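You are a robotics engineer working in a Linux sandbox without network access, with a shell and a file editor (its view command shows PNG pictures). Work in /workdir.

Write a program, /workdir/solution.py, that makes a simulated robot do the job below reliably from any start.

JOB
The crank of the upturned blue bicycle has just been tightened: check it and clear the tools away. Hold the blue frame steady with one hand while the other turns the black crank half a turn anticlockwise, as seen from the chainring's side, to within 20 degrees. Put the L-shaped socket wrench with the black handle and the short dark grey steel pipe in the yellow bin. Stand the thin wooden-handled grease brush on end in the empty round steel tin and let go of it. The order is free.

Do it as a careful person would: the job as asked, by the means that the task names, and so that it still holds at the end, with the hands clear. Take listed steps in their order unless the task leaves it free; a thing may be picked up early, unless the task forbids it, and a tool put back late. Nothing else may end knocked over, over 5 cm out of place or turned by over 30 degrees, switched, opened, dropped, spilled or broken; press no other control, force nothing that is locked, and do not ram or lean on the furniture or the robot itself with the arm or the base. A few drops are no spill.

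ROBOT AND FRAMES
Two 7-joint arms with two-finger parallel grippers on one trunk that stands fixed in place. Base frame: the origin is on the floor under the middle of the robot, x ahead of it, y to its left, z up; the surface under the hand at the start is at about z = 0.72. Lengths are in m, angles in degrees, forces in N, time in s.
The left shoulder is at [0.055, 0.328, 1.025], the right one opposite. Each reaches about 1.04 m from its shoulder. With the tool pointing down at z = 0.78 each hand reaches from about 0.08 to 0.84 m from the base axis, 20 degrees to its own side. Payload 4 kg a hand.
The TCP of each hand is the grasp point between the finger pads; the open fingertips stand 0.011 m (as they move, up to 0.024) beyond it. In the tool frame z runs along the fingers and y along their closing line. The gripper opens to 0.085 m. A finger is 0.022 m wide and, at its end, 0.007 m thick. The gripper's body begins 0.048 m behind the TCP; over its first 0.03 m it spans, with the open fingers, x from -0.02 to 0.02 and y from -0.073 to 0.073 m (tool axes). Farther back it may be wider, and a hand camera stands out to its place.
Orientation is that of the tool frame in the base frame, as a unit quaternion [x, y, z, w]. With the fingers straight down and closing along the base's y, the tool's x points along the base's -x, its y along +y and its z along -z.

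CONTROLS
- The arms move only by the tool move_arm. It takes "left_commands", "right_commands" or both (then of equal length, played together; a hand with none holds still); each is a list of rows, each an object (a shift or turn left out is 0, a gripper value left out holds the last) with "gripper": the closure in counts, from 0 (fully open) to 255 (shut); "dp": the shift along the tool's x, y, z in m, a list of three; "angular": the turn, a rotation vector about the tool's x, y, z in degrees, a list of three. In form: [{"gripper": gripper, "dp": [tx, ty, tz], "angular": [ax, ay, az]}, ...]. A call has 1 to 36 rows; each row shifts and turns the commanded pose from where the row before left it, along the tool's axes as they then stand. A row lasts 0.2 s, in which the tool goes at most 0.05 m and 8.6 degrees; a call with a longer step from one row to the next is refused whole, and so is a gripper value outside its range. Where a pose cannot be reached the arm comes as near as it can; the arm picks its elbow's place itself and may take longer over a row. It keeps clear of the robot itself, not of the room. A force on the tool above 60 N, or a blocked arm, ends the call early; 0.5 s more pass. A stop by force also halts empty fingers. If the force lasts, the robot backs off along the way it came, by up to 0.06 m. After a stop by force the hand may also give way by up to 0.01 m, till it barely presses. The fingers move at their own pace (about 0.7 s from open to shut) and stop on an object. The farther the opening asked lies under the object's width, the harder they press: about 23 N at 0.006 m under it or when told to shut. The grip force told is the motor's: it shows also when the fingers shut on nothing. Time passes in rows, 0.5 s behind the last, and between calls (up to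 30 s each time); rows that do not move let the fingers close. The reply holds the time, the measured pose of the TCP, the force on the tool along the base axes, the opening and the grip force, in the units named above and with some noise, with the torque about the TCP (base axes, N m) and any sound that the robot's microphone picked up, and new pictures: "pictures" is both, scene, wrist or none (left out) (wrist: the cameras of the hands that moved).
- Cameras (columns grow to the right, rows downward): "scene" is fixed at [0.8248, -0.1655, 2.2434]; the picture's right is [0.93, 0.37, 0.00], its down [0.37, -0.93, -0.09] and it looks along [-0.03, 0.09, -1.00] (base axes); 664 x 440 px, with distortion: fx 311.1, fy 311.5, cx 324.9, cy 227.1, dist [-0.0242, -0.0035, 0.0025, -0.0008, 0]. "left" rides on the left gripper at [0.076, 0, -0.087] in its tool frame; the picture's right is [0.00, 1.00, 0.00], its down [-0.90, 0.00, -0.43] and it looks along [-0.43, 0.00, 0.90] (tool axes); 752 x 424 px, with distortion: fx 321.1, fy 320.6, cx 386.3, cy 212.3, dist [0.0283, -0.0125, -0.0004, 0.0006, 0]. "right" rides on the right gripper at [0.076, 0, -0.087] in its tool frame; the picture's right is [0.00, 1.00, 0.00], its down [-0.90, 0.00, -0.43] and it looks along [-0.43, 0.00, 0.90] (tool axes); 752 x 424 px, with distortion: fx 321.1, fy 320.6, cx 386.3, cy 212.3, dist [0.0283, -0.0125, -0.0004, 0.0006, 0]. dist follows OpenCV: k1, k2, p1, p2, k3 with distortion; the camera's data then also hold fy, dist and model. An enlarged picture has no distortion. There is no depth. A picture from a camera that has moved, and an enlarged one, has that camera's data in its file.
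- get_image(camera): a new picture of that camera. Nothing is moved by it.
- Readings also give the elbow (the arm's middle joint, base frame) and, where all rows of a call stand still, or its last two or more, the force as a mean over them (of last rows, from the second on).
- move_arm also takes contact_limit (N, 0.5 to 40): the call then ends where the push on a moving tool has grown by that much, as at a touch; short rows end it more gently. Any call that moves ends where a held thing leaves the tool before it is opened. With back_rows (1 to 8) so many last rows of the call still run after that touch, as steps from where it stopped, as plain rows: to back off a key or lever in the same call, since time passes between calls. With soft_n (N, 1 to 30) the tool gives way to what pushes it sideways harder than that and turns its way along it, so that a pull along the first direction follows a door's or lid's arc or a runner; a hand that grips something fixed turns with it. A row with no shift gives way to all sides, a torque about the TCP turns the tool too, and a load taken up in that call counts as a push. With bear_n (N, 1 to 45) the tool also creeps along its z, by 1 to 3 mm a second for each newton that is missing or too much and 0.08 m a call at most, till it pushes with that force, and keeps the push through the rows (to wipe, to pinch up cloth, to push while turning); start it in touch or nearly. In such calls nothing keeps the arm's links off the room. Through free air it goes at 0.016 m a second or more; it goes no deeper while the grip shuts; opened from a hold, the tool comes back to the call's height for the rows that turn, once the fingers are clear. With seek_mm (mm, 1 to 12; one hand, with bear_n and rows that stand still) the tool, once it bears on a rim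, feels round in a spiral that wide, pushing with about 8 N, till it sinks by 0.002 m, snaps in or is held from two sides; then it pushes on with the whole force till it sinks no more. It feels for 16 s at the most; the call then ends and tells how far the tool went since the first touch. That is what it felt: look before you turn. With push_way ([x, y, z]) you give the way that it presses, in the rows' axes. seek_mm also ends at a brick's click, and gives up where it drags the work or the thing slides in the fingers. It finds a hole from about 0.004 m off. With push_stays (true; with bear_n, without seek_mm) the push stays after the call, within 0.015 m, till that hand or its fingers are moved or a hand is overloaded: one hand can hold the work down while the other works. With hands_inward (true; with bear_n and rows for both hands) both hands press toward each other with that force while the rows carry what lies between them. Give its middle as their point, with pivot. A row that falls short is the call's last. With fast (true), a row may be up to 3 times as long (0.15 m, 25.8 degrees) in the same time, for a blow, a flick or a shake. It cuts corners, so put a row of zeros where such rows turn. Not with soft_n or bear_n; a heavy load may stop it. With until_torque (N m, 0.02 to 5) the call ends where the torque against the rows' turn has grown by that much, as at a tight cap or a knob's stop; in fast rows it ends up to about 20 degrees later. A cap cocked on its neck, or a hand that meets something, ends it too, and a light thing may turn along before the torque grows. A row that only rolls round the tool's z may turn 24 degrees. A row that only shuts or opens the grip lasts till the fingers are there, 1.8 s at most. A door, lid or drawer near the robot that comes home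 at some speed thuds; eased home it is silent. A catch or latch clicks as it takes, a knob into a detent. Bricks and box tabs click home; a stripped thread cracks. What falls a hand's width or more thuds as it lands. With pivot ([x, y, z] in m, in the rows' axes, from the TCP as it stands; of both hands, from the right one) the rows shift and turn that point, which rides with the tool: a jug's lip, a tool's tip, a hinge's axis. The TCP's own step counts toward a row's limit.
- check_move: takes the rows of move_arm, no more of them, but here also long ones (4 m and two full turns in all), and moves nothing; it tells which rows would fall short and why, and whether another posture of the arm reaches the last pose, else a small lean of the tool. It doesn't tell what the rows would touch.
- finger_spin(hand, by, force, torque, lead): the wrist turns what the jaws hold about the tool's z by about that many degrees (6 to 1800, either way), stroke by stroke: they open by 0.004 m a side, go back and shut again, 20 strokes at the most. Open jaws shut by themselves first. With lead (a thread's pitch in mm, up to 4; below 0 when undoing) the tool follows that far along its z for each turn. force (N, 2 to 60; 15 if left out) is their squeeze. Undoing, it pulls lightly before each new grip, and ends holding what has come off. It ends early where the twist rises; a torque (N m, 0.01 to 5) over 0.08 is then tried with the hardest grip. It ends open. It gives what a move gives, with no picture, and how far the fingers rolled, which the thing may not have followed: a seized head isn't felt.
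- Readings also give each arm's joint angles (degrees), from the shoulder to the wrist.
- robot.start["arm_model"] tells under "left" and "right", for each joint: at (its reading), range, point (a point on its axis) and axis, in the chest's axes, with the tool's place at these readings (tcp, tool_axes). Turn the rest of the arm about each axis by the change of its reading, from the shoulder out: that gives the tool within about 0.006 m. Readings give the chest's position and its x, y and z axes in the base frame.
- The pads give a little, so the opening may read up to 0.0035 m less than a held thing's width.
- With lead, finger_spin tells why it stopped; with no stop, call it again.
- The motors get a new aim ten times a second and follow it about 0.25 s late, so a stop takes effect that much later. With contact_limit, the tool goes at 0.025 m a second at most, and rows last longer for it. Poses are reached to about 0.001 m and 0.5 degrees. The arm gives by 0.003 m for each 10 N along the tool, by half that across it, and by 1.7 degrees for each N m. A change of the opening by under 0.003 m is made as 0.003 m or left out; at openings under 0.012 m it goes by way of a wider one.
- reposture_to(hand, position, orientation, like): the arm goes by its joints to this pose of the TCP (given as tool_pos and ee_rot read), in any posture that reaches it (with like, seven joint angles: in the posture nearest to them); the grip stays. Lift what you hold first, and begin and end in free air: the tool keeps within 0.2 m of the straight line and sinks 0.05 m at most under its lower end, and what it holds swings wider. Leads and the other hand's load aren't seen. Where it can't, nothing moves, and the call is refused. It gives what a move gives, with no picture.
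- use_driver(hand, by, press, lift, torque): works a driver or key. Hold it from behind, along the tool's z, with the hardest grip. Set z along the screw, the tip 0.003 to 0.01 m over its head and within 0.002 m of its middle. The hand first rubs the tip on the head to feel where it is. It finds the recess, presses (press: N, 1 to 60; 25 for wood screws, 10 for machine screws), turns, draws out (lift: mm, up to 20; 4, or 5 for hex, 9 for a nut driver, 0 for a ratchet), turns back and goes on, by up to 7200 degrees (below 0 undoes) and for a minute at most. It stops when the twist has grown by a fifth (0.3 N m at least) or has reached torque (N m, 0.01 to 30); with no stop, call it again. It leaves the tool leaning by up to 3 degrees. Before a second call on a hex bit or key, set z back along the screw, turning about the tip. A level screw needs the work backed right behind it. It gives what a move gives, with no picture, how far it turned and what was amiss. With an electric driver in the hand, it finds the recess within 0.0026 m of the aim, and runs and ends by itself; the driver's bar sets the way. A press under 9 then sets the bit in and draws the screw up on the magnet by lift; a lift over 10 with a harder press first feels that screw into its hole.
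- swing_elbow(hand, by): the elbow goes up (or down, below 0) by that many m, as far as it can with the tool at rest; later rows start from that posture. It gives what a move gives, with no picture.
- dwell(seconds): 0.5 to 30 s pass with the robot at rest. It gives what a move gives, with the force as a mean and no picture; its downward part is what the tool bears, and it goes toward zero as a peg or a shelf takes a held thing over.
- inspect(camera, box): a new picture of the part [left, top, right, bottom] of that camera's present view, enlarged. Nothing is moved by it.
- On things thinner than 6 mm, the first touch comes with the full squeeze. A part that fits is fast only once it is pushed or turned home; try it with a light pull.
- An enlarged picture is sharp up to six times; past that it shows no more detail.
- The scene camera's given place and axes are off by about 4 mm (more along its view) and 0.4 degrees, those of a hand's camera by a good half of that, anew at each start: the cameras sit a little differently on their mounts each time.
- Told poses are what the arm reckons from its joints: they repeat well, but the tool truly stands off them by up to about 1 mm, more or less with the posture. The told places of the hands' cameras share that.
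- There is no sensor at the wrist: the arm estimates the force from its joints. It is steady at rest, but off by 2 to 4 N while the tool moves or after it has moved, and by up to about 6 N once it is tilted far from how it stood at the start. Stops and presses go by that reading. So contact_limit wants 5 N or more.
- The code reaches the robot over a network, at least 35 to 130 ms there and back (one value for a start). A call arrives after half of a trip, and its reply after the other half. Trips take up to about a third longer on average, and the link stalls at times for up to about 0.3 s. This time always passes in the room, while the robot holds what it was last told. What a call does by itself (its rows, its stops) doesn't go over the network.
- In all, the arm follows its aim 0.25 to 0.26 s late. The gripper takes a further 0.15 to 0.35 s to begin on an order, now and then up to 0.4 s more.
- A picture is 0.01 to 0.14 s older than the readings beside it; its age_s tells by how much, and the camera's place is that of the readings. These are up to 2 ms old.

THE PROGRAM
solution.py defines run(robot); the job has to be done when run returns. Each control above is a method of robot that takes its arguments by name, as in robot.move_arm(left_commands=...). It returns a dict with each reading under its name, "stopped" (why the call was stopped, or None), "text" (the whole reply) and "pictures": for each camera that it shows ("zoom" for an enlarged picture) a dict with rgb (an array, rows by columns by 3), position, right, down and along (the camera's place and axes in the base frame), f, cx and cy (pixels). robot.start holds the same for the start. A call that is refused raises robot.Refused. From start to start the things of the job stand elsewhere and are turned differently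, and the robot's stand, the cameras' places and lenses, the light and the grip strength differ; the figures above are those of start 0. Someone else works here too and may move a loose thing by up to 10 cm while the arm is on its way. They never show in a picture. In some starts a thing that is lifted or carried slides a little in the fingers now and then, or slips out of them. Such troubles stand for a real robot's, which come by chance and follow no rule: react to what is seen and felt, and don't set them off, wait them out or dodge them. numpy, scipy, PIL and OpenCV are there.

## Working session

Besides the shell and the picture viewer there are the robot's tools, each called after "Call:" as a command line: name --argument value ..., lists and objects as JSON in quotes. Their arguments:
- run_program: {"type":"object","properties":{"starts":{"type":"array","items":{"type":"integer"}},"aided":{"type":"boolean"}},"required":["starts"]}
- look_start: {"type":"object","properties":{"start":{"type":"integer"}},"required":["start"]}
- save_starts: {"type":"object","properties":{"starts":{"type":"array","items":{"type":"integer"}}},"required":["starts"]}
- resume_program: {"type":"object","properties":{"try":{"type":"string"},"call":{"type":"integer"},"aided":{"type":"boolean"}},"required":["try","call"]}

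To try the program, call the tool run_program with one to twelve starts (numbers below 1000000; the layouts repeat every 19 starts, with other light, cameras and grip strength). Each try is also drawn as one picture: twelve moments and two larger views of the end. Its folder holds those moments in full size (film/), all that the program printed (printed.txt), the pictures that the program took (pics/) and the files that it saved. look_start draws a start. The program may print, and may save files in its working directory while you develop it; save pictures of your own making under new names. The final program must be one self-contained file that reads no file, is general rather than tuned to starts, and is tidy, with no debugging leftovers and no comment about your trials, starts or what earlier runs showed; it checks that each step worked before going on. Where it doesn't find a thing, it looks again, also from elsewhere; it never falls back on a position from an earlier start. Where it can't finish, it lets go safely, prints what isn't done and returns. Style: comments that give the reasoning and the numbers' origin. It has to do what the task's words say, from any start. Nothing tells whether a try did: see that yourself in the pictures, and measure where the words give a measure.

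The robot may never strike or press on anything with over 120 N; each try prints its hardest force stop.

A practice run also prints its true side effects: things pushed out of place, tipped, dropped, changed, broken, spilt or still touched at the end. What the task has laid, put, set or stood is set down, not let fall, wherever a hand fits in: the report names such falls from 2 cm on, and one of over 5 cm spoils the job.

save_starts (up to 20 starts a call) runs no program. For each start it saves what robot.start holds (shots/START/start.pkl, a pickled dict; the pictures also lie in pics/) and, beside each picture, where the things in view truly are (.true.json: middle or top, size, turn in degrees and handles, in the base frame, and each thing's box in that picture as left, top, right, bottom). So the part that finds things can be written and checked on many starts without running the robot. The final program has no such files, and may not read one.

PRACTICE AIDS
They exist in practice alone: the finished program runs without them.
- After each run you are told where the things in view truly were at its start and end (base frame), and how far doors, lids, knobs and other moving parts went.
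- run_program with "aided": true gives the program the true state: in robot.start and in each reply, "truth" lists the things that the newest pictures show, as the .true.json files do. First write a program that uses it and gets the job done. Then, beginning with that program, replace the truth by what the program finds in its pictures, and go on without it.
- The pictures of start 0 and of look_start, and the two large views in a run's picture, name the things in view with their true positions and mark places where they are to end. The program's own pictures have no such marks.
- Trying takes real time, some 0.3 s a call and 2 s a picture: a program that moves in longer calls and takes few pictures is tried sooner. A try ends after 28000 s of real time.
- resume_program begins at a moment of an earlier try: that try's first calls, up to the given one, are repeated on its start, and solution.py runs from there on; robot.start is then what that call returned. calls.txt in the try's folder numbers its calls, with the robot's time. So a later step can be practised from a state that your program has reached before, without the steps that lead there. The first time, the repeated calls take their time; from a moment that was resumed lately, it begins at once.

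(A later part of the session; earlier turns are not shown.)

View /workdir/v/scenes0.png

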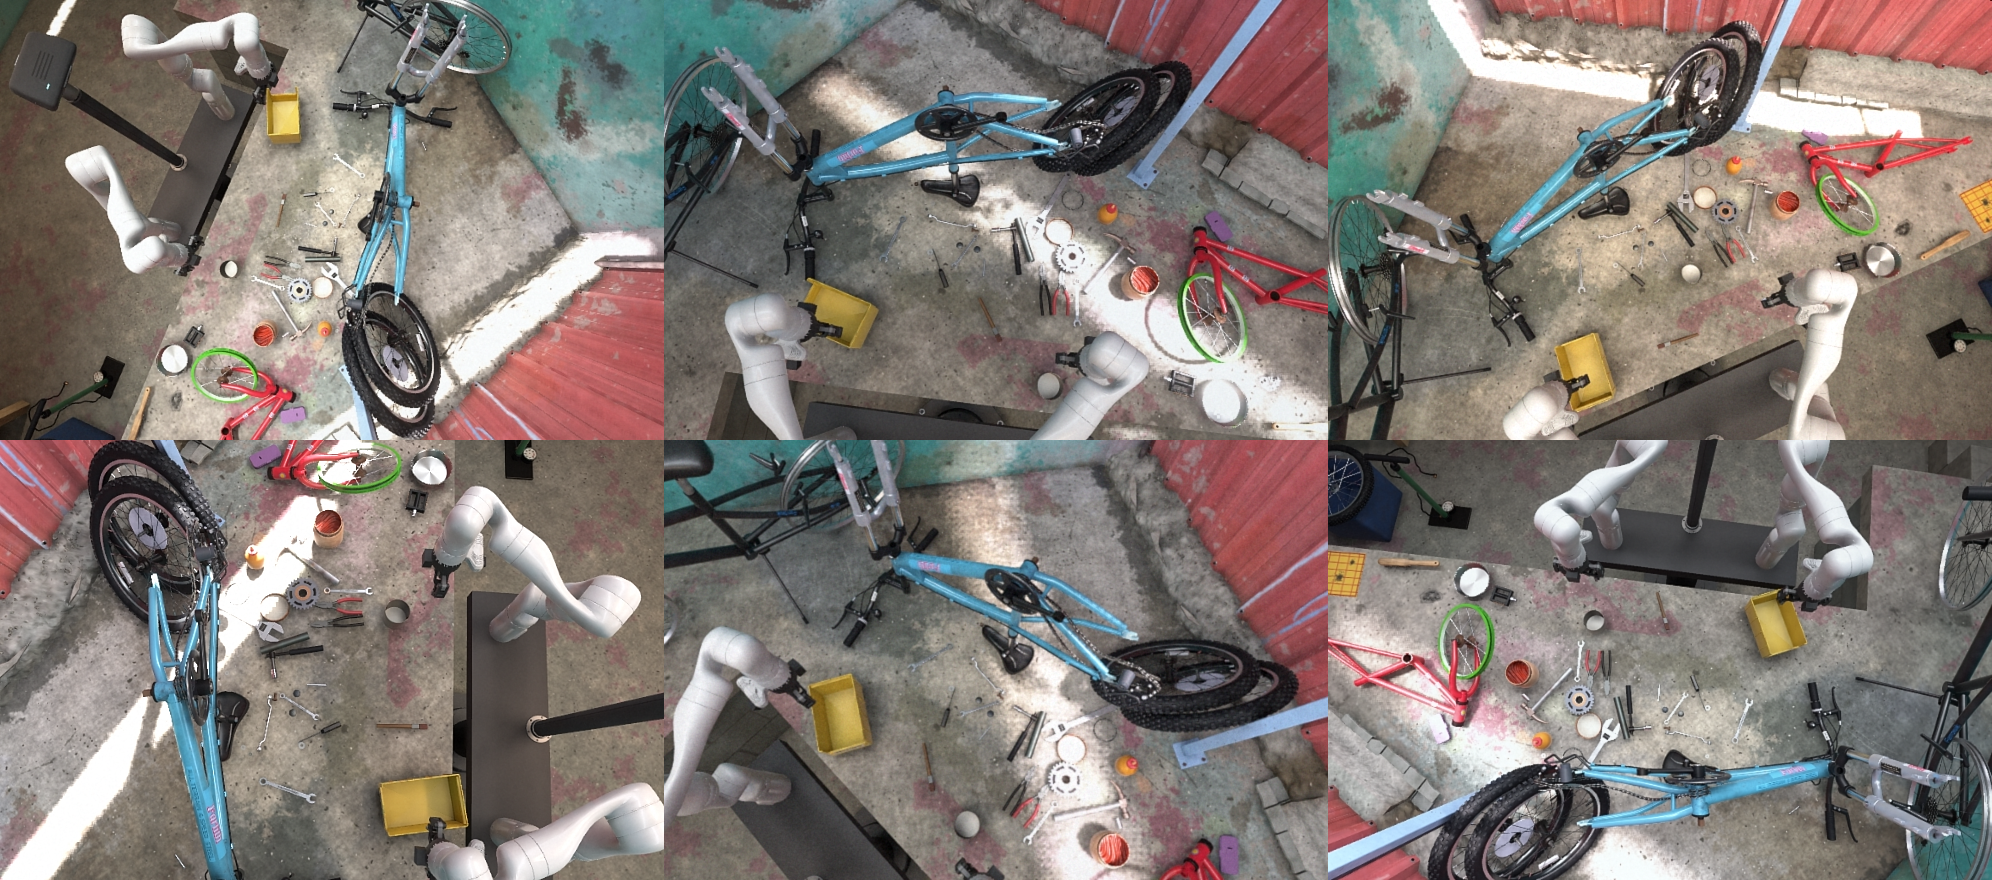

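View /workdir/v/scenes1.png

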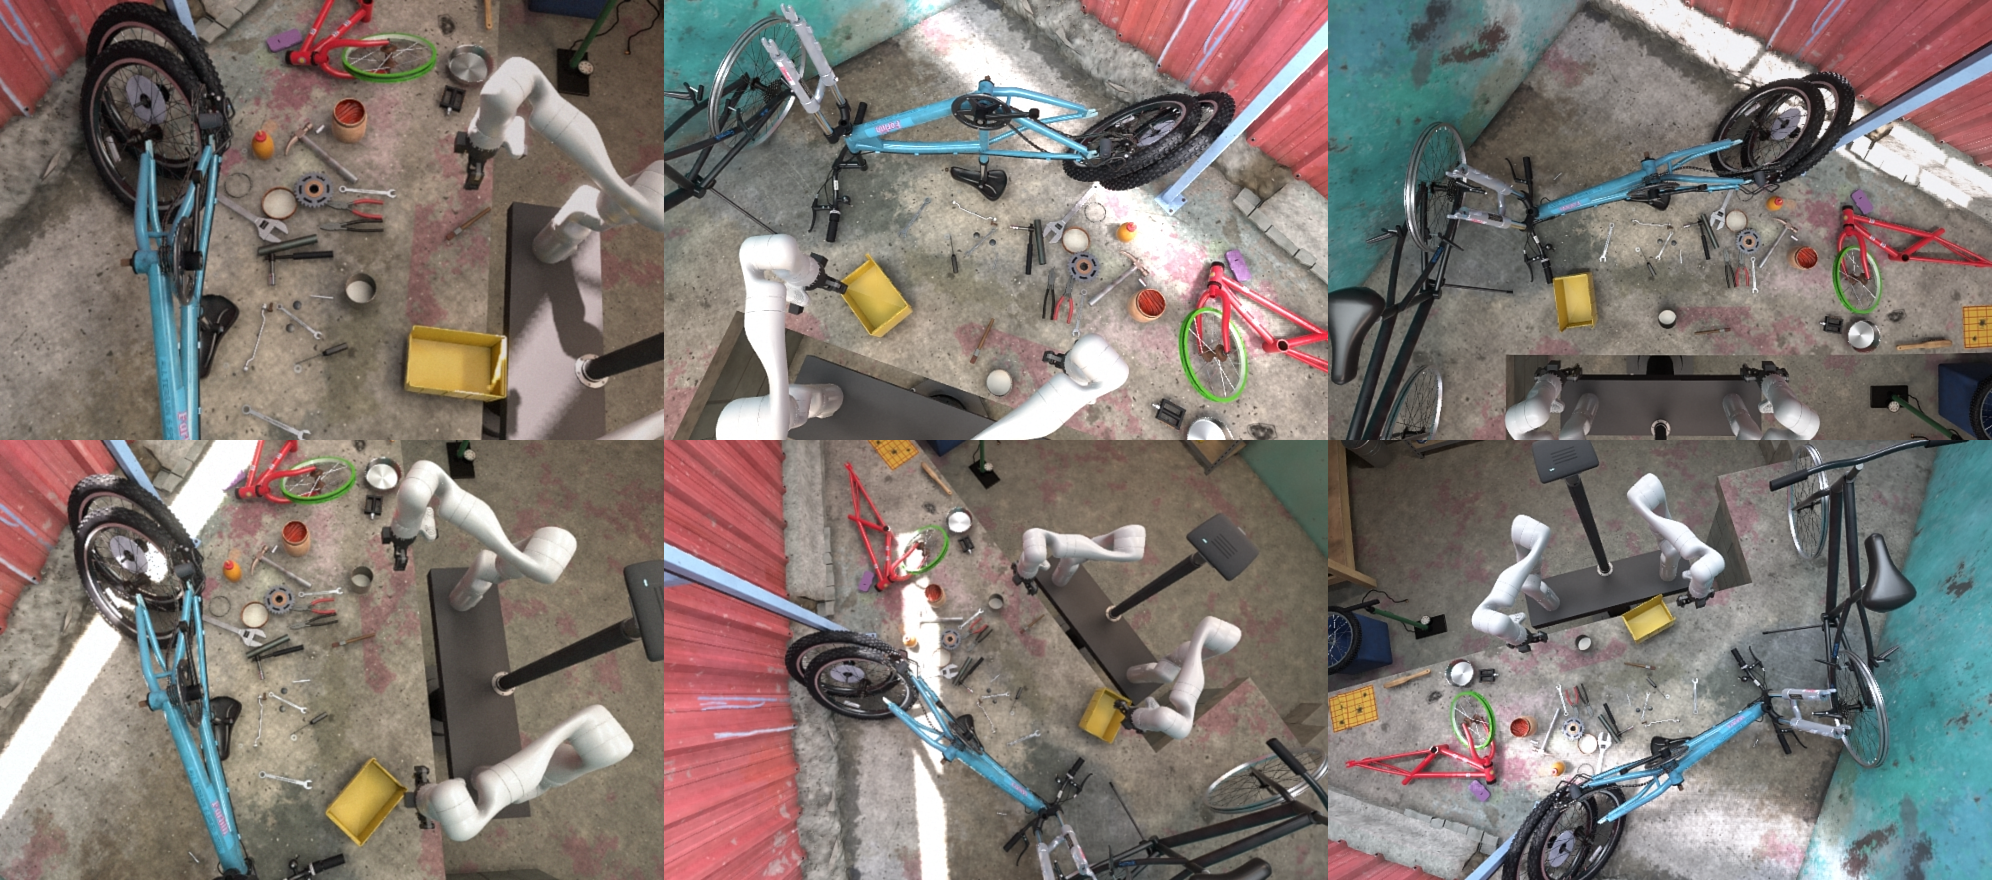

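View /workdir/v/scenes2.png

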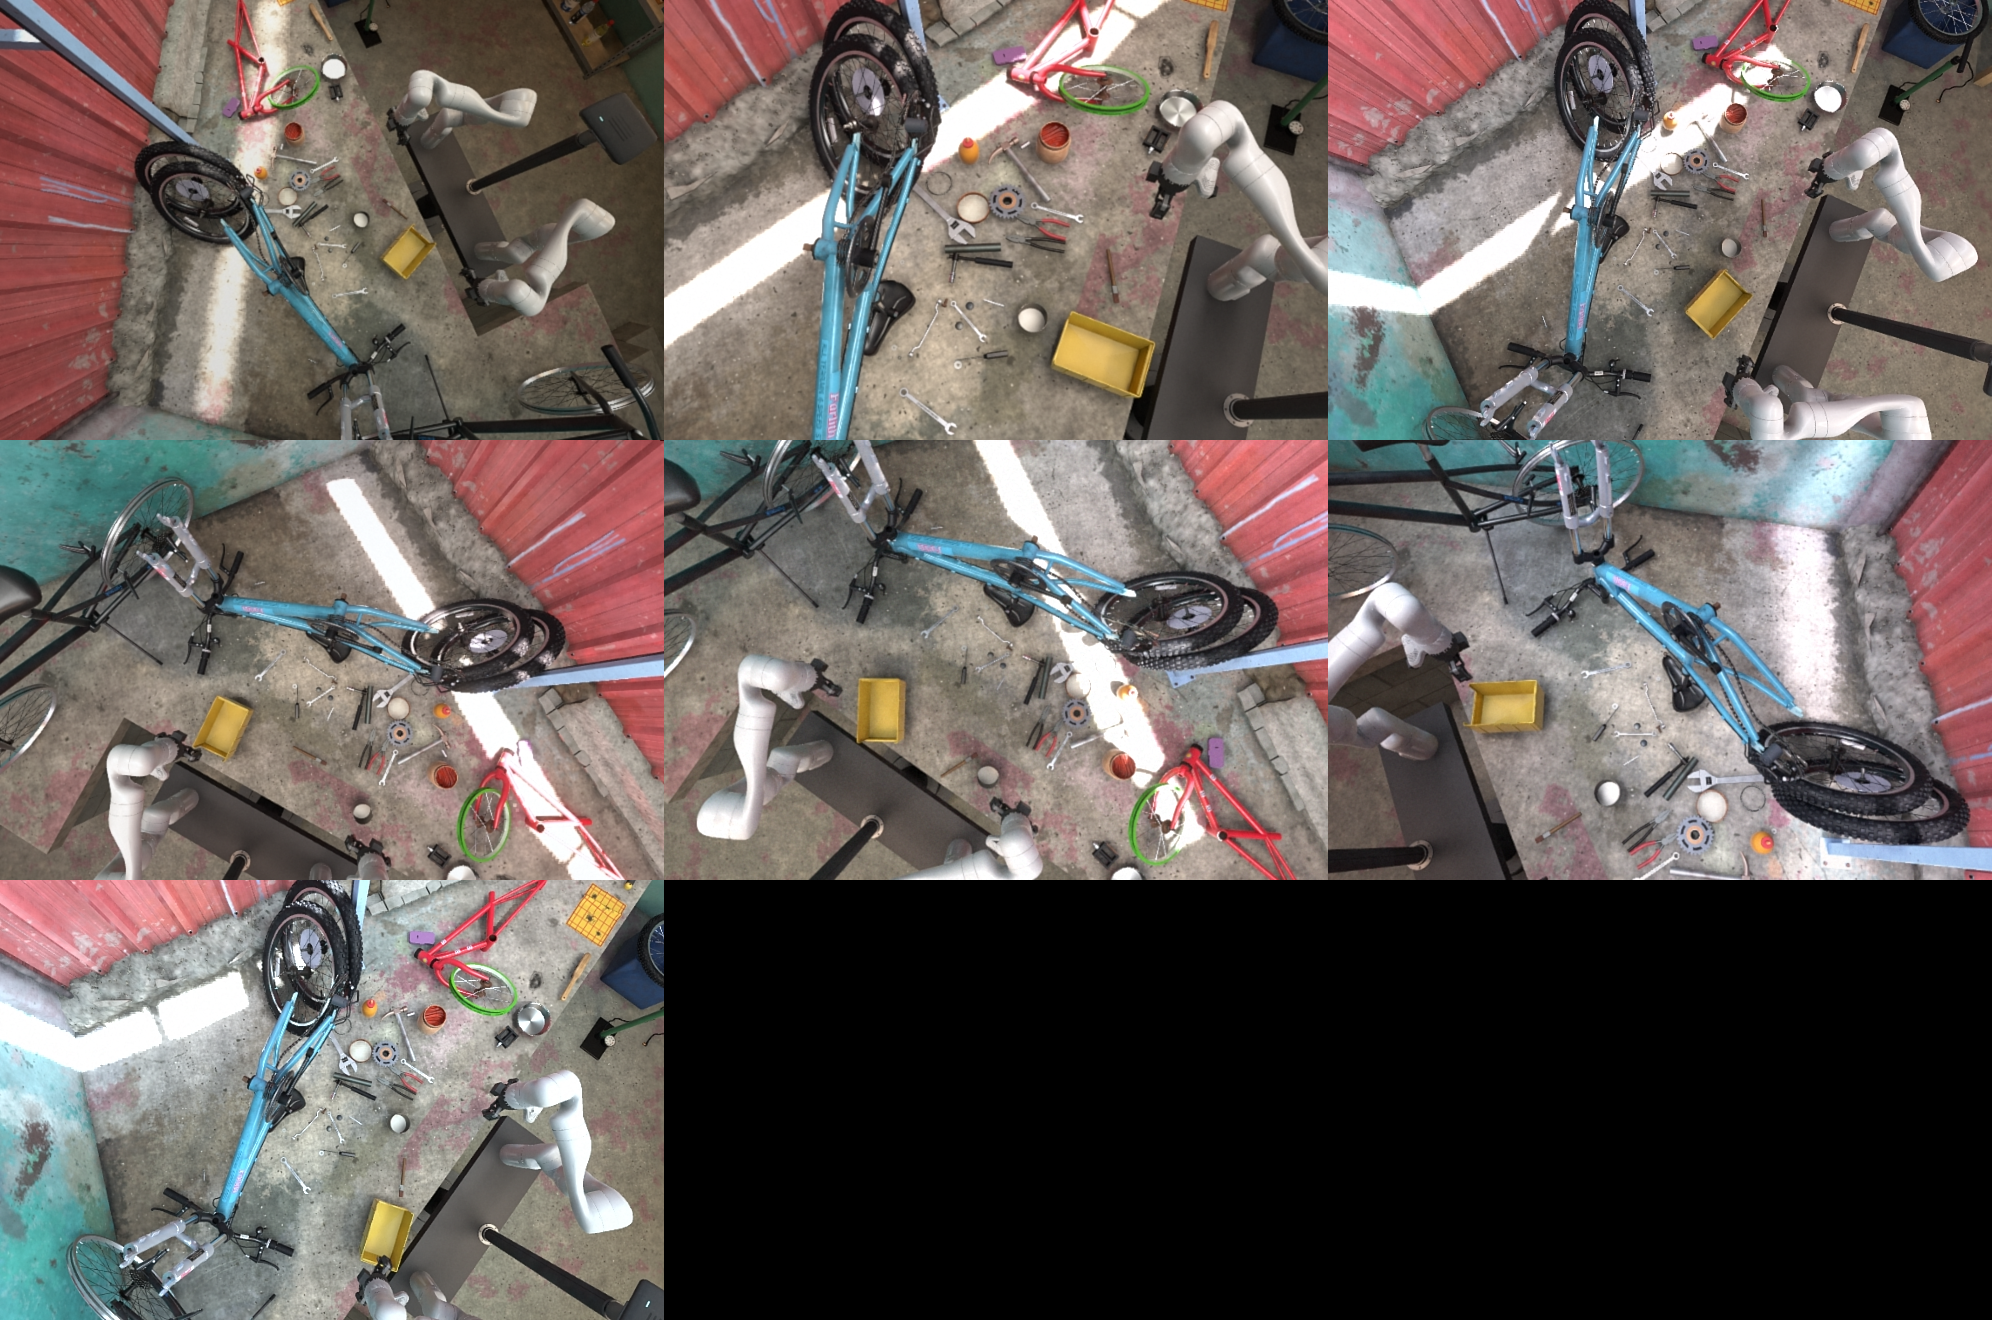

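```bash
cd /workdir; mkdir -p dev; cat > dev/xlib.py <<'E'
import numpy as np, pickle, cv2, os, time
from scipy.spatial.transform import Rotation as Rot
def unit(v):
    v=np.asarray(v,float); return v/np.linalg.norm(v)
CAM_P=np.array([0.076,0,-0.087])
def cam_R():
    a=unit([-0.4313,0,0.9022]); r=np.array([0,1.,0]); d=np.cross(a,r)
    return np.stack([r,d,a],1)
def look_pose(cam,target,right=(0,1,0)):
    a=unit(np.array(target,float)-cam); r=np.array(right,float); r=unit(r-a*(r@a)); d=np.cross(a,r)
    R=np.stack([r,d,a],1)@cam_R().T
    return np.array(cam)-R@CAM_P,R
def frame(z,y):
    z=unit(z); y=np.array(y,float); y=unit(y-z*(y@z)); return np.stack([np.cross(y,z),y,z],1)
class X:
    def __init__(s,robot):
        s.r=robot; s.last=robot.start; s.n=0; s.log=[]
    def pose(s,h):
        return np.array(s.last[h+'_tool_pos']),Rot.from_quat(s.last[h+'_ee_rot']).as_matrix()
    def rows(s,h,way,step=0.045,ang=8.0,grip=None):
        p,R=s.pose(h); out=[]
        for P,Q in way:
            P=np.array(P,float)
            rv=Rot.from_matrix(R.T@Q).as_rotvec()
            n=max(1,int(np.ceil(max(np.linalg.norm(P-p)/step,np.degrees(np.linalg.norm(rv))/ang))))
            d=(P-p)/n; dR=Rot.from_rotvec(rv/n).as_matrix()
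            for i in range(n):
                row={'dp':(R.T@d).tolist(),'angular':np.degrees(rv/n).tolist()}
                if grip is not None: row['gripper']=grip
                out.append(row); R=R@dR
            p=P;R=Q
        return out
    def go(s,h,way,step=0.045,ang=8.0,grip=None,**kw):
        rows=s.rows(h,way,step,ang,grip)
        for i in range(0,len(rows),36):
            s.last=s.r.move_arm(**{h+'_commands':rows[i:i+36]},**kw)
            if s.last['stopped']: break
        s.rep(h,way[-1]); return s.last
    def grip(s,h,g):
        s.last=s.r.move_arm(**{h+'_commands':[{'gripper':g}]}); s.rep(h)
    def rep(s,h,goal=None):
        p,R=s.pose(h); e=''
        if goal is not None: e='err %s mm %.1f deg'%(np.round((p-goal[0])*1000,1),np.degrees(Rot.from_matrix(R.T@goal[1]).magnitude()))
        L=s.last
        print('t=%.1f'%L['time_s'],h,p,e,'q',L[h+'_joint angles'],'F',L[h+'_force'],'M',L[h+'_moment'],'open',L[h+'_opening'],L[h+'_grip_force'],'stop',L['stopped'])
    def pic(s,cam,name,box=None):
        r=s.r.get_image(camera=cam) if box is None else s.r.inspect(camera=cam,box=list(box))
        p=r['pictures'][cam if box is None else 'zoom']
        p=dict(p); p['state']={k:v for k,v in s.last.items() if k not in('pictures',)}; p['truth']=r.get('truth')
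        pickle.dump(p,open(name+'.pkl','wb'))
        return r
E
cat > dev/e1.py <<'E'
def run(robot):
    x=X(robot)
    print(os.getcwd(), os.listdir('.'))
    r=x.go('right',[look_pose([0.50,-0.12,1.2],[0.93,0.05,1.27])]); print(r['text']); print(r.keys())
    r=x.pic('right','a1'); print(r['text'],r.keys())
    r=x.pic('right','a1z',[226,102,546,322]); print(r['text'],{k:(v if k!='rgb' else v.shape) for k,v in r['pictures']['zoom'].items()})
    x.go('left',[look_pose([0.45,0.35,1.1],[0.95,0.3,1.1])])
    x.pic('left','a2')
    x.go('right',[look_pose([0.58,-0.18,1.02],[0.72,-0.16,0.72])])
    x.pic('right','a3')
    x.go('left',[look_pose([0.50,0.18,1.33],[0.93,0.05,1.27])])
    x.pic('left','a4')
    x.go('left',[look_pose([0.32,0.40,1.08],[0.40,0.40,0.72])])
    x.pic('left','a5')
    x.go('right',[look_pose([0.42,-0.06,0.98],[0.55,-0.05,0.72])])
    x.pic('right','a6')
    x.pic('scene','a7z',[180,200,340,300])
E
cat dev/xlib.py dev/e1.py > solution.py
```

```text
(no output)
```

Call:
run_program --starts '[0]' --aided true

```text
start 0: the program ran to its end; ended at 16 s after 14 calls; force stops 0; side effects: none; picture: runs/002_start0/film.png
truly, at the start (base frame, m): bicycle frame middle [0.969, 0.11, 1.018], turned -90.0 degrees; crank middle [0.914, 0.061, 1.289], turned to -0.5 degrees (shut 0.0, open 360.0); socket wrench middle [0.753, -0.122, 0.73], turned -168.0 degrees; spares bin middle [0.363, 0.399, 0.782], turned -156.0 degrees; steel pipe middle [0.797, -0.184, 0.732], turned -157.0 degrees; grease brush middle [0.515, -0.037, 0.727], turned 100.0 degrees; open tin middle [0.406, -0.388, 0.757], turned 108.0 degrees
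truly, at the end (base frame, m): bicycle frame middle [0.969, 0.11, 1.018], turned -90.0 degrees; crank middle [0.914, 0.061, 1.289], turned to -0.5 degrees (shut 0.0, open 360.0); socket wrench middle [0.753, -0.122, 0.73], turned -168.0 degrees; spares bin middle [0.363, 0.399, 0.782], turned -156.0 degrees; steel pipe middle [0.797, -0.184, 0.732], turned -157.0 degrees; grease brush middle [0.515, -0.037, 0.727], turned 100.0 degrees; open tin middle [0.406, -0.388, 0.757], turned 108.0 degrees; steel pin middle [0.679, -0.049, 0.723], turned -177.0 degrees; screwdriver middle [0.658, 0.111, 0.728], turned -152.0 degrees; 10 mm spanner middle [0.73, 0.028, 0.723], turned 152.0 degrees; pliers handle middle [0.627, -0.264, 0.725], turned to 0.0 degrees (shut 0.0, open 28.0); crank dust cap middle [0.742, -0.016, 0.724], turned -90.0 degrees; black pliers middle [0.625, -0.275, 0.725], turned 10.0 degrees; crank dust cap middle [0.75, 0.05, 0.724], turned -90.0 degrees; pliers handle middle [0.618, -0.32, 0.726], turned to 0.0 degrees (shut 0.0, open 28.0); red pliers middle [0.623, -0.342, 0.726], turned 2.0 degrees
truly, parts that move: crank turns from 0 (shut) to 360 (open) degrees: -0.5 at the start, -0.5 to -0.5 on the way, -0.5 at the end; chain turns from -100 (shut) to 100 (open) degrees: 8.6 at the start, 8.6 to 8.6 on the way, 8.6 at the end; chain turns from -100 (shut) to 100 (open) degrees: -4.7 at the start, -4.7 to -4.7 on the way, -4.7 at the end; chain turns from -100 (shut) to 100 (open) degrees: -7.2 at the start, -7.2 to -7.2 on the way, -7.2 at the end; chain turns from -100 (shut) to 100 (open) degrees: 0.4 at the start, 0.4 to 0.4 on the way, 0.4 at the end; chain turns from -100 (shut) to 100 (open) degrees: 3.9 at the start, 3.9 to 3.9 on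 the way, 3.9 at the end; chain turns from -100 (shut) to 100 (open) degrees: 13.7 at the start, 13.7 to 13.7 on the way, 13.7 at the end; rear derailleur turns from -14 (shut) to 14 (open) degrees: -0.4 at the start, -0.4 to -0.4 on the way, -0.4 at the end
853 0.0 stop None
time_s: 3.0
left_tool_pos: [0.3736, 0.3354, 1.1295]
left_ee_rot: [0.0, 1.0, 0.0, 0.0]
left_force: [1.0, -0.4, -0.8]
left_moment: [0.21, 0.05, -0.11]
left_opening: 0.0853
left_grip_force: 0.1
left_joint angles: [-106.6, -14.7, -83.3, 89.8, -14.6, 91.9, -157.0]
left_elbow: [0.0818, 0.219, 1.43]
right_tool_pos: [0.5976, -0.0802, 1.2476]
right_ee_rot: [-0.162, 0.787, 0.086, 0.589]
right_force: [1.0, -0.5, -1.6]
right_moment: [0.27, -0.06, 0.31]
right_opening: 0.0853
right_grip_force: 0.0
right_joint angles: [-77.9, -23.6, -79.7, 108.1, -100.0, 24.0, -94.1]
right_elbow: [0.0129, -0.1621, 1.4081]
right joints allow a turn about the tool's z of: [160.0, -310.0]
chest position: [-0.0, 0.0001, 1.0248]
chest axes: [[1.0, 0.0, 0.0], [0.0, 1.0, 0.0], [0.0, 0.0, 1.0]]
dict_keys(['stopped', 'text', 'time_s', 'left_tool_pos', 'left_ee_rot', 'left_force', 'left_moment', 'left_opening', 'left_grip_force', 'left_joint angles', 'left_elbow', 'right_tool_pos', 'right_ee_rot', 'right_force', 'right_moment', 'right_opening', 'right_grip_force', 'right_joint angles', 'right_elbow', "right joints allow a turn about the tool's z of", 'chest position', 'chest axes', 'truth', 'pictures'])
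taken dict_keys(['stopped', 'text', 'taken', 'truth', 'pictures'])
1.92 times; it has an f, cx and cy of its own {'position': array([ 0.5005, -0.1199,  1.2007]), 'right': array([-0.3569,  0.9325, -0.0566]), 'down': array([-0.1592, -0.0011,  0.9872]), 'along': array([0.9205, 0.3613, 0.1488]), 'f': 615.1, 'cx': 376.8, 'cy': 210.7, 'age_s': 0.101, 'rgb': (421, 752, 3)}
t=6.2 left [0.561  0.3392 1.1304] err [ 0.3  0.3 -0.6] mm 0.2 deg q [-60.2, -4.7, -46.0, 128.1, -113.3, 21.4, -59.2] F [0.9, 0.3, -0.7] M [-0.12, 0.06, -0.14] open 0.0853 0.0 stop None
t=9.0 right [ 0.6558 -0.173   0.9336] err [0.7 0.3 1.1] mm 0.4 deg q [-145.1, -60.4, -108.3, 54.3, -58.5, 95.0, -162.8] F [0.1, -0.7, 0.5] M [0.14, 0.15, 0.06] open 0.0853 0.0 stop None
t=11.6 left [0.611  0.149  1.3468] err [1.1 0.9 0.8] mm 0.7 deg q [-98.5, -22.2, -78.0, 73.4, -52.4, 60.6, -149.4] F [1.4, 0.5, -0.6] M [-0.16, 0.09, -0.26] open 0.0853 0.1 stop None
t=14.6 left [0.3767 0.4005 0.9757] err [ 2.3  0.5 -2.4] mm 0.5 deg q [-142.6, -36.7, -98.5, 101.4, -27.6, 84.0, -128.8] F [1.0, -0.3, -0.8] M [0.05, 0.25, -0.1] open 0.0853 0.0 stop None
t=16.2 right [ 0.4973 -0.0553  0.8956] err [-0.2  0.9  1.2] mm 0.3 deg q [-113.6, -55.7, -103.4, 85.8, -56.6, 80.9, -166.6] F [0.5, 0.4, 0.1] M [-0.04, 0.08, -0.07] open 0.0853 0.0 stop None
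```

```bash
cd /workdir; ls -R runs/002_start0 | head -70; cat runs/002_start0/calls.txt; head -3 runs/002_start0/printed.txt
```

```text
runs/002_start0:
a1.pkl
a1z.pkl
a2.pkl
a3.pkl
a4.pkl
a5.pkl
a6.pkl
a7z.pkl
calls.txt
film
film.png
pics
printed.txt
solution.py

runs/002_start0/film:
00_0s.png
01_0s.png
02_6s.png
03_6s.png
04_6s.png
05_6s.png
06_12s.png
07_12s.png
08_12s.png
09_12s.png
10_16s.png
11_16s.png

runs/002_start0/pics:
000_left.json
000_left.png
000_right.json
000_right.png
000_scene.json
000_scene.png
002_right.json
002_right.png
003_zoom.json
003_zoom.png
006_left.json
006_left.png
008_right.json
008_right.png
011_left.json
011_left.png
013_left.json
013_left.png
015_right.json
015_right.png
016_zoom.json
016_zoom.png
1 3.0 s move_arm
2 3.0 s get_image
3 3.0 s inspect
4 6.2 s move_arm
5 6.2 s get_image
6 9.0 s move_arm
7 9.0 s get_image
8 11.6 s move_arm
9 11.6 s get_image
10 14.6 s move_arm
11 14.6 s get_image
12 16.2 s move_arm
13 16.2 s get_image
14 16.3 s inspect
/workdir/runs/002_start0 ['.link', 'solution.py', 'printed.txt', 'pics']
t=3.0 right [ 0.5976 -0.0802  1.2476] err [ 0.3 -0.6  0.3] mm 0.2 deg q [-77.9, -23.6, -79.7, 108.1, -100.0, 24.0, -94.1] F [1.0, -0.5, -1.6] M [0.27, -0.06, 0.31] open 0.0853 0.0 stop None
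time_s: 3.0
```

View /workdir/runs/002_start0/pics/002_right.png

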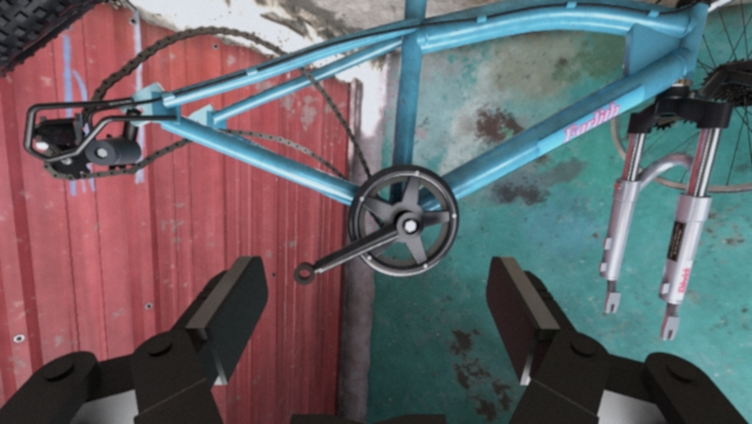

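View /workdir/runs/002_start0/pics/003_zoom.png

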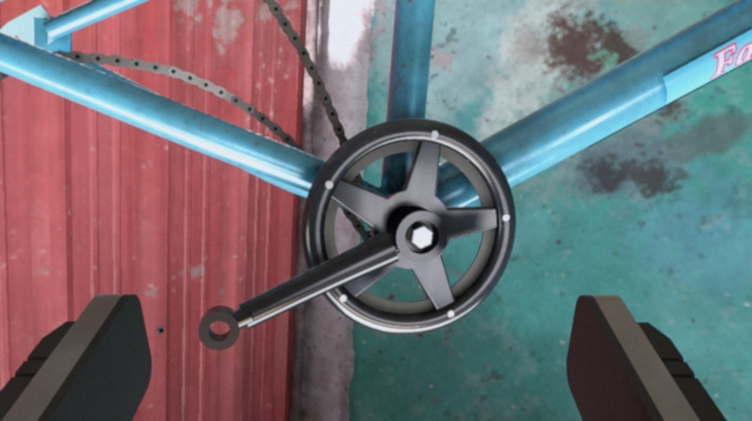

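```bash
cd /workdir; cat > dev/mont.py <<'E'
import sys
from PIL import Image
out=sys.argv[1]; cols=int(sys.argv[2]); fs=sys.argv[3:]
flip=False; sc=1
while fs[0].startswith('-'):
    if fs[0]=='-f': flip=True
    else: sc=float(fs[0][2:])
    fs=fs[1:]
ims=[Image.open(f).convert('RGB') for f in fs]
if flip: ims=[i.rotate(180) for i in ims]
if sc!=1: ims=[i.resize((int(i.width*sc),int(i.height*sc)),Image.LANCZOS) for i in ims]
w=max(i.width for i in ims);h=max(i.height for i in ims)
W=Image.new('RGB',(w*cols,h*((len(ims)+cols-1)//cols)))
for k,i in enumerate(ims): W.paste(i,(w*(k%cols),h*(k//cols)))
W.save(out)
E
P=runs/002_start0/pics; python3 dev/mont.py v/m.png 2 -f $P/006_left.png $P/011_left.png $P/008_right.png $P/013_left.png $P/015_right.png $P/016_zoom.png
```

```text
(no output)
```

View /workdir/v/m.png

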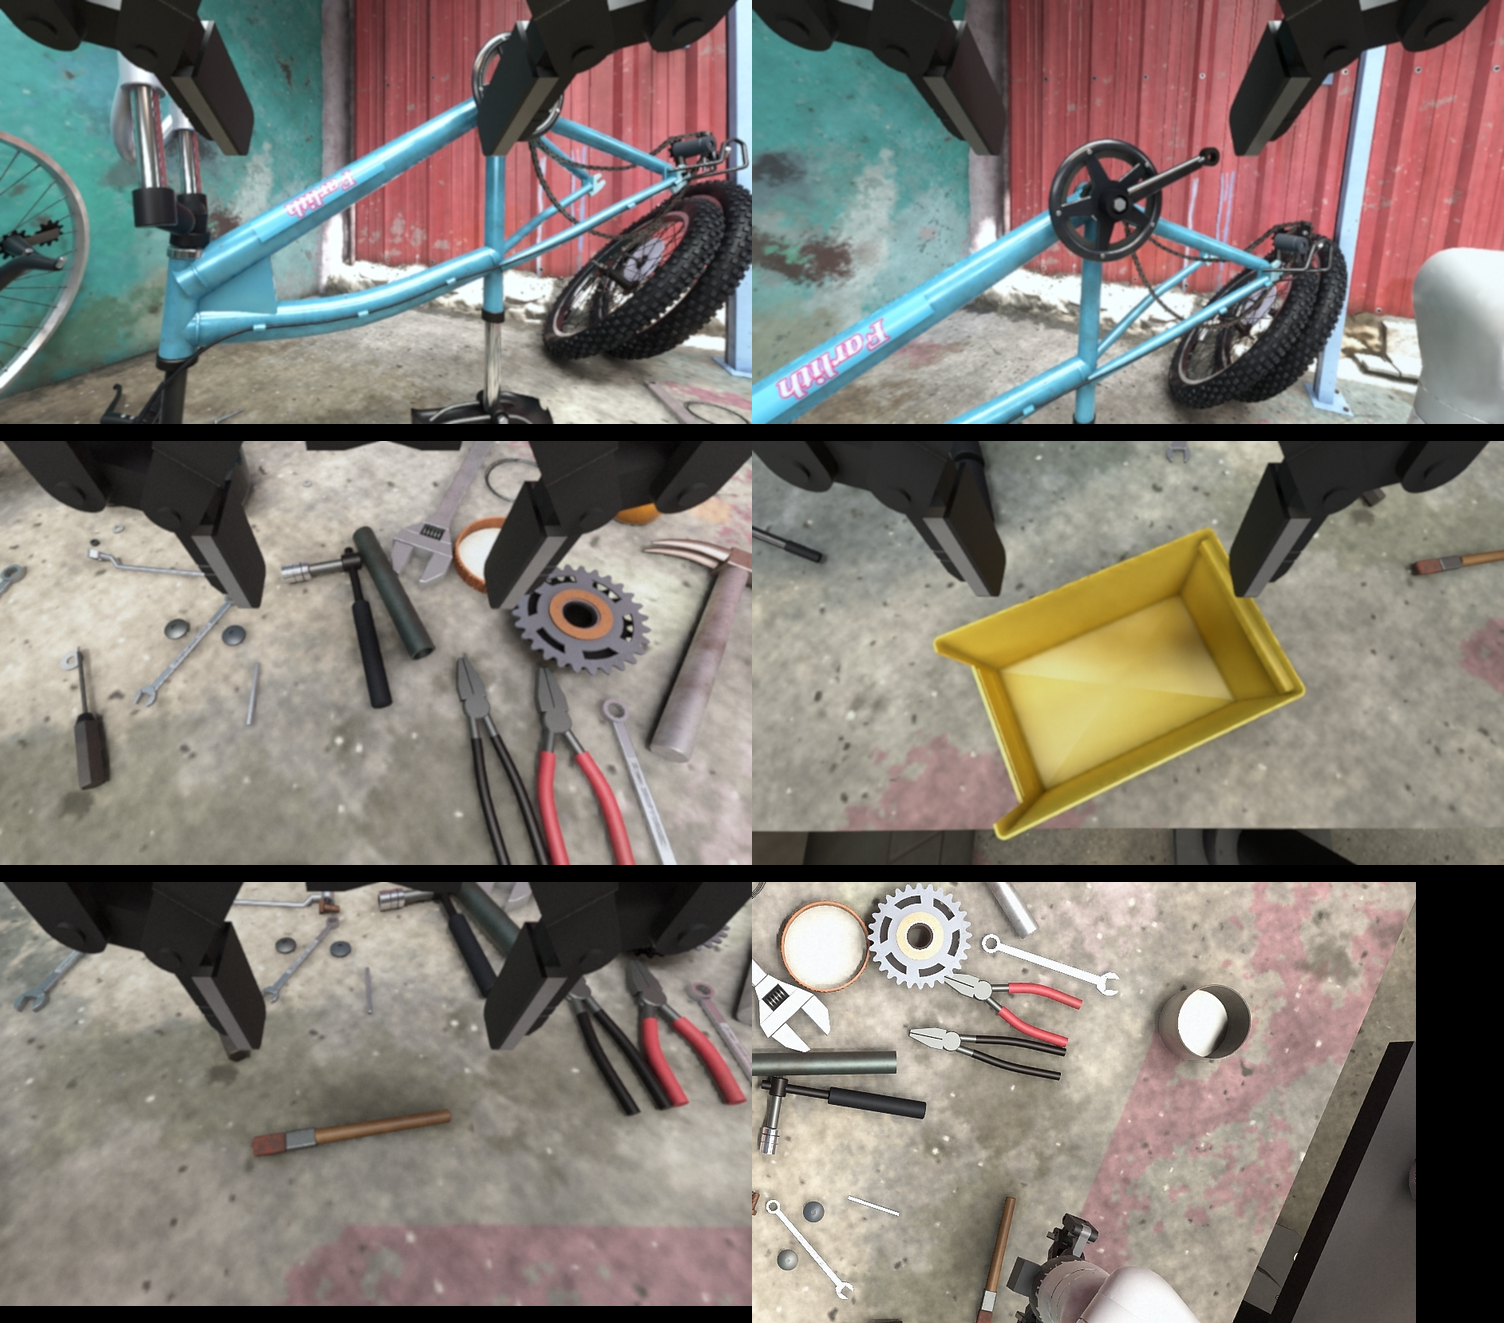

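View /workdir/runs/002_start0/film.png

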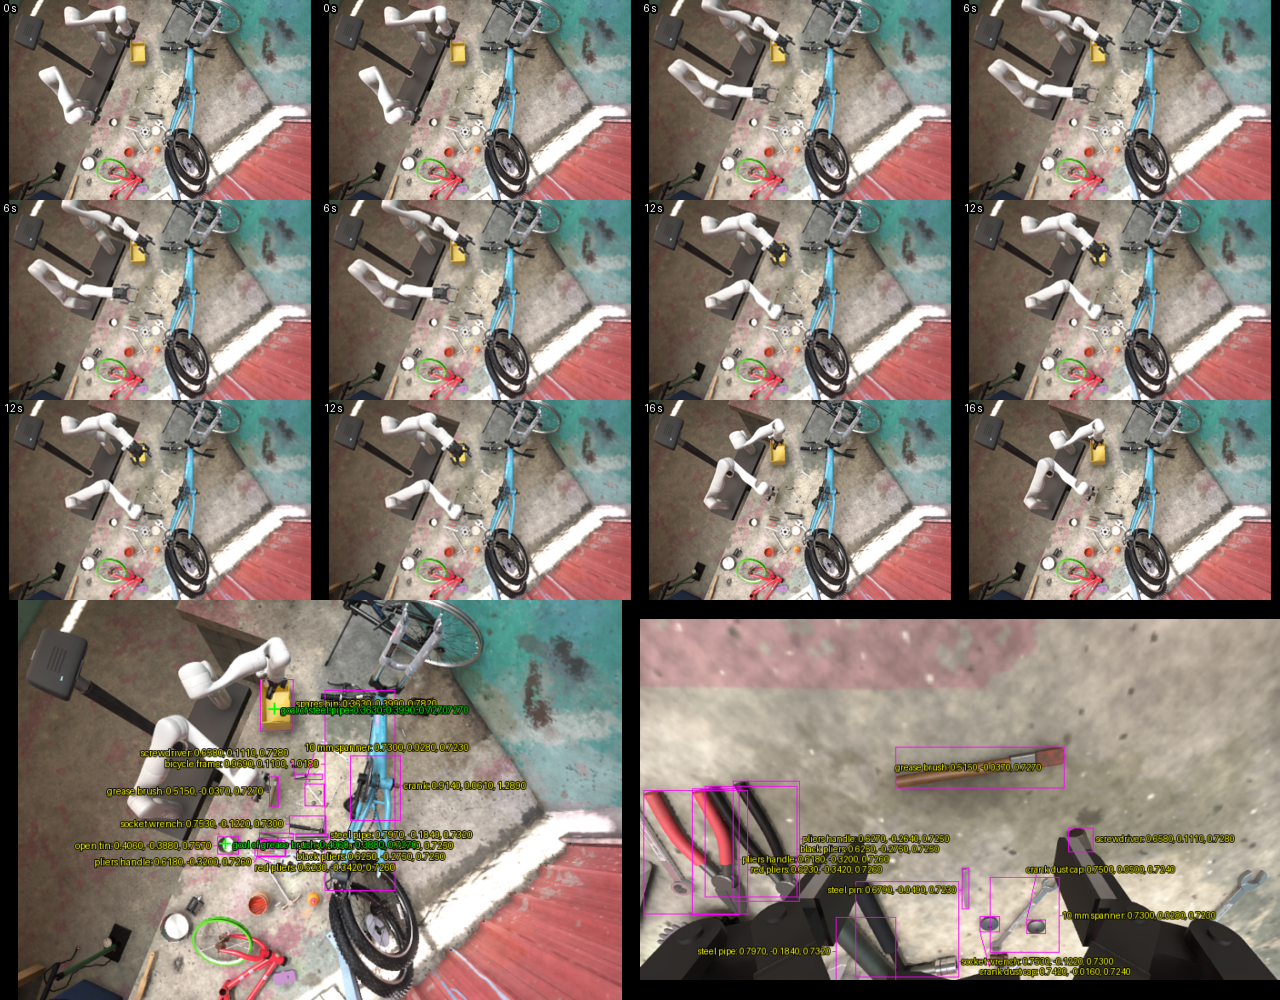

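```bash
cd /workdir; cat > dev/e2.py <<'E'
def boxat(p,P,w):
    d=np.array(P)-p['position']; z=d@p['along']
    u=p['cx']+p['f']*(d@p['right'])/z; v=p['cy']+p['f']*(d@p['down'])/z
    H,W=p['rgb'].shape[:2]; h=w*H/W
    u=min(max(u,w/2),W-w/2); v=min(max(v,h/2),H-h/2)
    return [int(u-w/2),int(v-h/2),int(u+w/2),int(v+h/2)]
def run(robot):
    x=X(robot)
    sc=robot.start['pictures']['scene']
    x.pic('scene','s_tools',boxat(sc,[0.77,-0.15,0.73],111))
    x.pic('scene','s_crank',boxat(sc,[0.92,0.03,1.29],111))
    x.pic('scene','s_brush',boxat(sc,[0.515,-0.037,0.73],111))
    x.pic('scene','s_bin',boxat(sc,[0.363,0.399,0.78],111))
    def look(h,cam,tg,name,ws=(),right=(0,1,0)):
        x.go(h,[look_pose(cam,tg,right)])
        r=x.pic(h,name)
        for i,(P,w) in enumerate(ws): x.pic(h,name+'z%d'%i,boxat(r['pictures'][h],P,w))
    C=[0.90,0.03,1.30]
    # the hand itself
    x.go('right',[([0.5,-0.05,1.0],frame([0,0,-1],[0,1,0]))],grip=190)
    look('left',[0.48,0.40,1.10],[0.48,-0.05,1.07],'h1',[([0.48,-0.05,1.09],400)],right=(-1,0,0))
    x.go('right',[([0.5,-0.05,1.0],frame([0,0,-1],[1,0,0]))])
    r=x.pic('left','h2'); x.pic('left','h2z0',boxat(r['pictures']['left'],[0.5,-0.05,1.09],400))
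    x.grip('right',0)
    r=x.pic('left','h3'); x.pic('left','h3z0',boxat(r['pictures']['left'],[0.5,-0.05,1.09],400))
    x.go('right',[([0.45,-0.3,1.1],frame([0,0,-1],[0,1,0]))])
    look('right',[0.62,-0.30,1.32],[0.9,0.03,1.28],'c1',[(C,280)])
    look('right',[0.58,-0.03,1.25],[0.9,0.05,1.27],'c2',[(C,360)])
    x.go('right',[look_pose([0.5,-0.3,1.1],[0.75,-0.15,0.72])])
    look('left',[0.64,0.36,1.30],[0.9,0.03,1.28],'c3',[(C,280)])
    look('left',[0.45,0.25,1.10],[1.0,0.25,1.10],'c4')
    look('right',[0.60,-0.15,0.98],[0.80,-0.15,0.72],'t1',[([0.77,-0.15,0.73],300)])
    look('right',[0.62,-0.38,0.95],[0.80,-0.12,0.72],'t2',[([0.77,-0.15,0.73],300)])
    look('left',[0.33,0.40,1.10],[0.40,0.40,0.72],'b1',[([0.363,0.399,0.78],480)])
    look('left',[0.20,0.62,1.0],[0.39,0.38,0.77],'b2',[([0.363,0.399,0.78],480)],right=(0.7,0.7,0))
    look('right',[0.30,-0.39,0.98],[0.43,-0.39,0.75],'n1',[([0.406,-0.388,0.76],250)])
    look('right',[0.44,-0.04,0.94],[0.54,-0.04,0.72],'r1',[([0.515,-0.037,0.727],300)])
E
cat dev/xlib.py dev/e2.py > solution.py
```

```text
(no output)
```

Call:
run_program --starts '[0]' --aided true

```text
start 0: the program ran to its end; ended at 40 s after 45 calls; force stops 0; side effects: none; picture: runs/003_start0/film.png
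truly, at the start (base frame, m): bicycle frame middle [0.969, 0.11, 1.018], turned -90.0 degrees; crank middle [0.914, 0.061, 1.289], turned to -0.5 degrees (shut 0.0, open 360.0); socket wrench middle [0.753, -0.122, 0.73], turned -168.0 degrees; spares bin middle [0.363, 0.399, 0.782], turned -156.0 degrees; steel pipe middle [0.797, -0.184, 0.732], turned -157.0 degrees; grease brush middle [0.515, -0.037, 0.727], turned 100.0 degrees; open tin middle [0.406, -0.388, 0.757], turned 108.0 degrees
truly, at the end (base frame, m): bicycle frame middle [0.969, 0.11, 1.018], turned -90.0 degrees; crank middle [0.914, 0.061, 1.289], turned to -0.5 degrees (shut 0.0, open 360.0); socket wrench middle [0.753, -0.122, 0.73], turned -168.0 degrees; spares bin middle [0.363, 0.399, 0.782], turned -156.0 degrees; steel pipe middle [0.797, -0.184, 0.732], turned -157.0 degrees; grease brush middle [0.515, -0.037, 0.727], turned 100.0 degrees; open tin middle [0.406, -0.388, 0.757], turned 108.0 degrees; steel pin middle [0.679, -0.049, 0.723], turned -177.0 degrees; screwdriver middle [0.658, 0.111, 0.728], turned -152.0 degrees; 10 mm spanner middle [0.73, 0.028, 0.723], turned 152.0 degrees; crank dust cap middle [0.742, -0.016, 0.724], turned -90.0 degrees; pliers handle middle [0.627, -0.264, 0.725], turned to 0.0 degrees (shut 0.0, open 28.0); crank dust cap middle [0.75, 0.05, 0.724], turned -90.0 degrees; black pliers middle [0.625, -0.275, 0.725], turned 10.0 degrees; 22 mm washer middle [0.712, 0.154, 0.721], turned -90.0 degrees; pliers handle middle [0.618, -0.32, 0.726], turned to 0.0 degrees (shut 0.0, open 28.0)
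truly, parts that move: crank turns from 0 (shut) to 360 (open) degrees: -0.5 at the start, -0.5 to -0.5 on the way, -0.5 at the end; pliers handle turns from 0 (shut) to 28 (open) degrees: 0 at the start, 0 to 0 on the way, 0 at the end; pliers handle turns from 0 (shut) to 28 (open) degrees: 0 at the start, 0 to 0 on the way, 0 at the end; rear derailleur turns from -14 (shut) to 14 (open) degrees: -0.4 at the start, -0.4 to -0.4 on the way, -0.4 at the end; chain turns from -100 (shut) to 100 (open) degrees: 13.7 at the start, 13.7 to 13.7 on the way, 13.7 at the end; chain turns from -100 (shut) to 100 (open) degrees: 3.9 at the start, 3.9 to 3.9 on the way, 3.9 at the end; chain turns from -100 (shut) to 100 (open) degrees: -7.2 at the start, -7.2 to -7.2 on the way, -7.2 at the end; chain turns from -100 (shut) to 100 (open) degrees: 0.4 at the start, 0.4 to 0.4 on the way, 0.4 at the end
 [-0.6, -0.2, 0.1] M [0.24, -0.03, -0.01] open 0.0221 0.0 stop None
t=8.7 right [ 0.4996 -0.0519  1.0002]  q [-116.6, -69.1, -66.6, 72.1, -75.3, 117.5, -175.4] F [-0.6, 0.3, 0.1] M [0.19, -0.04, 0.01] open 0.0853 0.1 stop None
t=11.5 right [ 0.45   -0.2982  1.0992] err [ 0.   1.8 -0.8] mm 0.3 deg q [-127.0, -42.3, -75.3, 83.1, -42.4, 105.1, -136.8] F [-0.6, 0.6, 0.5] M [0.01, -0.07, 0.09] open 0.0853 0.2 stop None
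t=14.8 right [ 0.6949 -0.2156  1.3413] err [-1.2 -0.1  0.8] mm 0.4 deg q [-168.1, -34.8, -111.2, 45.3, -97.2, 100.9, -120.2] F [-0.9, -0.3, -1.6] M [0.22, -0.09, 0.03] open 0.0853 0.0 stop None
t=16.9 right [ 0.6855 -0.0031  1.2888] err [-0.3 -0.   1.1] mm 0.4 deg q [-102.1, -49.1, -73.5, 76.7, -83.5, 50.1, -146.6] F [-1.2, -0.9, -0.7] M [0.14, -0.17, 0.19] open 0.0853 0.1 stop None
t=19.5 right [ 0.5831 -0.2672  1.0283] err [-0.9 -2.  -0.5] mm 0.4 deg q [-146.6, -45.8, -99.1, 77.0, -61.8, 98.2, -131.3] F [0.8, 0.4, -0.2] M [0.01, 0.22, 0.17] open 0.0853 0.1 stop None
t=23.3 left [0.7123 0.2727 1.3248] err [ 1.1  0.  -0.9] mm 0.3 deg q [-175.4, -46.1, -88.6, 42.4, -127.5, 113.3, -118.6] F [3.5, 1.7, 1.1] M [-0.05, 0.52, -0.46] open 0.0853 0.0 stop None
t=25.8 left [0.5611 0.2495 1.1306] err [-0.2 -0.5 -0.4] mm 0.4 deg q [-106.1, -62.6, -50.9, 126.9, -104.2, 74.4, -109.6] F [2.4, 1.3, 0.7] M [-0.24, 0.44, -0.09] open 0.0853 0.1 stop None
t=27.7 right [ 0.6925 -0.1489  0.9106] err [ 0.1  1.1 -0.1] mm 0.5 deg q [-136.5, -65.8, -97.4, 62.2, -68.9, 84.1, -162.0] F [0.3, 0.4, -1.3] M [0.1, 0.13, 0.14] open 0.0853 0.1 stop None
t=29.6 right [ 0.6964 -0.306   0.9051] err [0.7 0.  1.4] mm 0.4 deg q [-175.5, -64.9, -119.3, 56.6, -83.6, 103.9, -115.9] F [-1.1, 0.4, 0.0] M [-0.02, 0.02, 0.18] open 0.0853 0.1 stop None
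t=32.2 left [0.3801 0.4004 0.9961] err [-0.6  0.4 -0.1] mm 0.1 deg q [-143.2, -53.8, -77.8, 96.6, -38.3, 101.7, -111.9] F [1.0, 0.1, -1.4] M [0.1, 0.1, -0.07] open 0.0853 0.2 stop None
t=34.4 left [0.2941 0.5058 0.9671] err [ 25.6 -31.2   9.2] mm 14.1 deg q [-175.5, -30.4, -90.4, 116.4, -41.6, 84.4, -41.3] F [1.8, 0.3, 0.7] M [-0.05, 0.26, -0.15] open 0.0853 0.0 stop None
t=36.8 right [ 0.381  -0.3894  0.8991] err [-0.8  0.6  0.7] mm 0.5 deg q [-136.1, -52.4, -78.8, 123.0, -56.7, 77.4, -99.9] F [0.7, 0.8, 0.0] M [-0.05, 0.18, -0.05] open 0.0853 0.1 stop None
t=40.0 right [ 0.5171 -0.0425  0.8497] err [ 2.8 -2.5 -1.8] mm 0.3 deg q [-115.2, -71.9, -90.2, 79.8, -71.8, 94.2, -164.8] F [-0.2, 0.5, -0.3] M [0.05, 0.0, 0.01] open 0.0853 0.1 stop None
```

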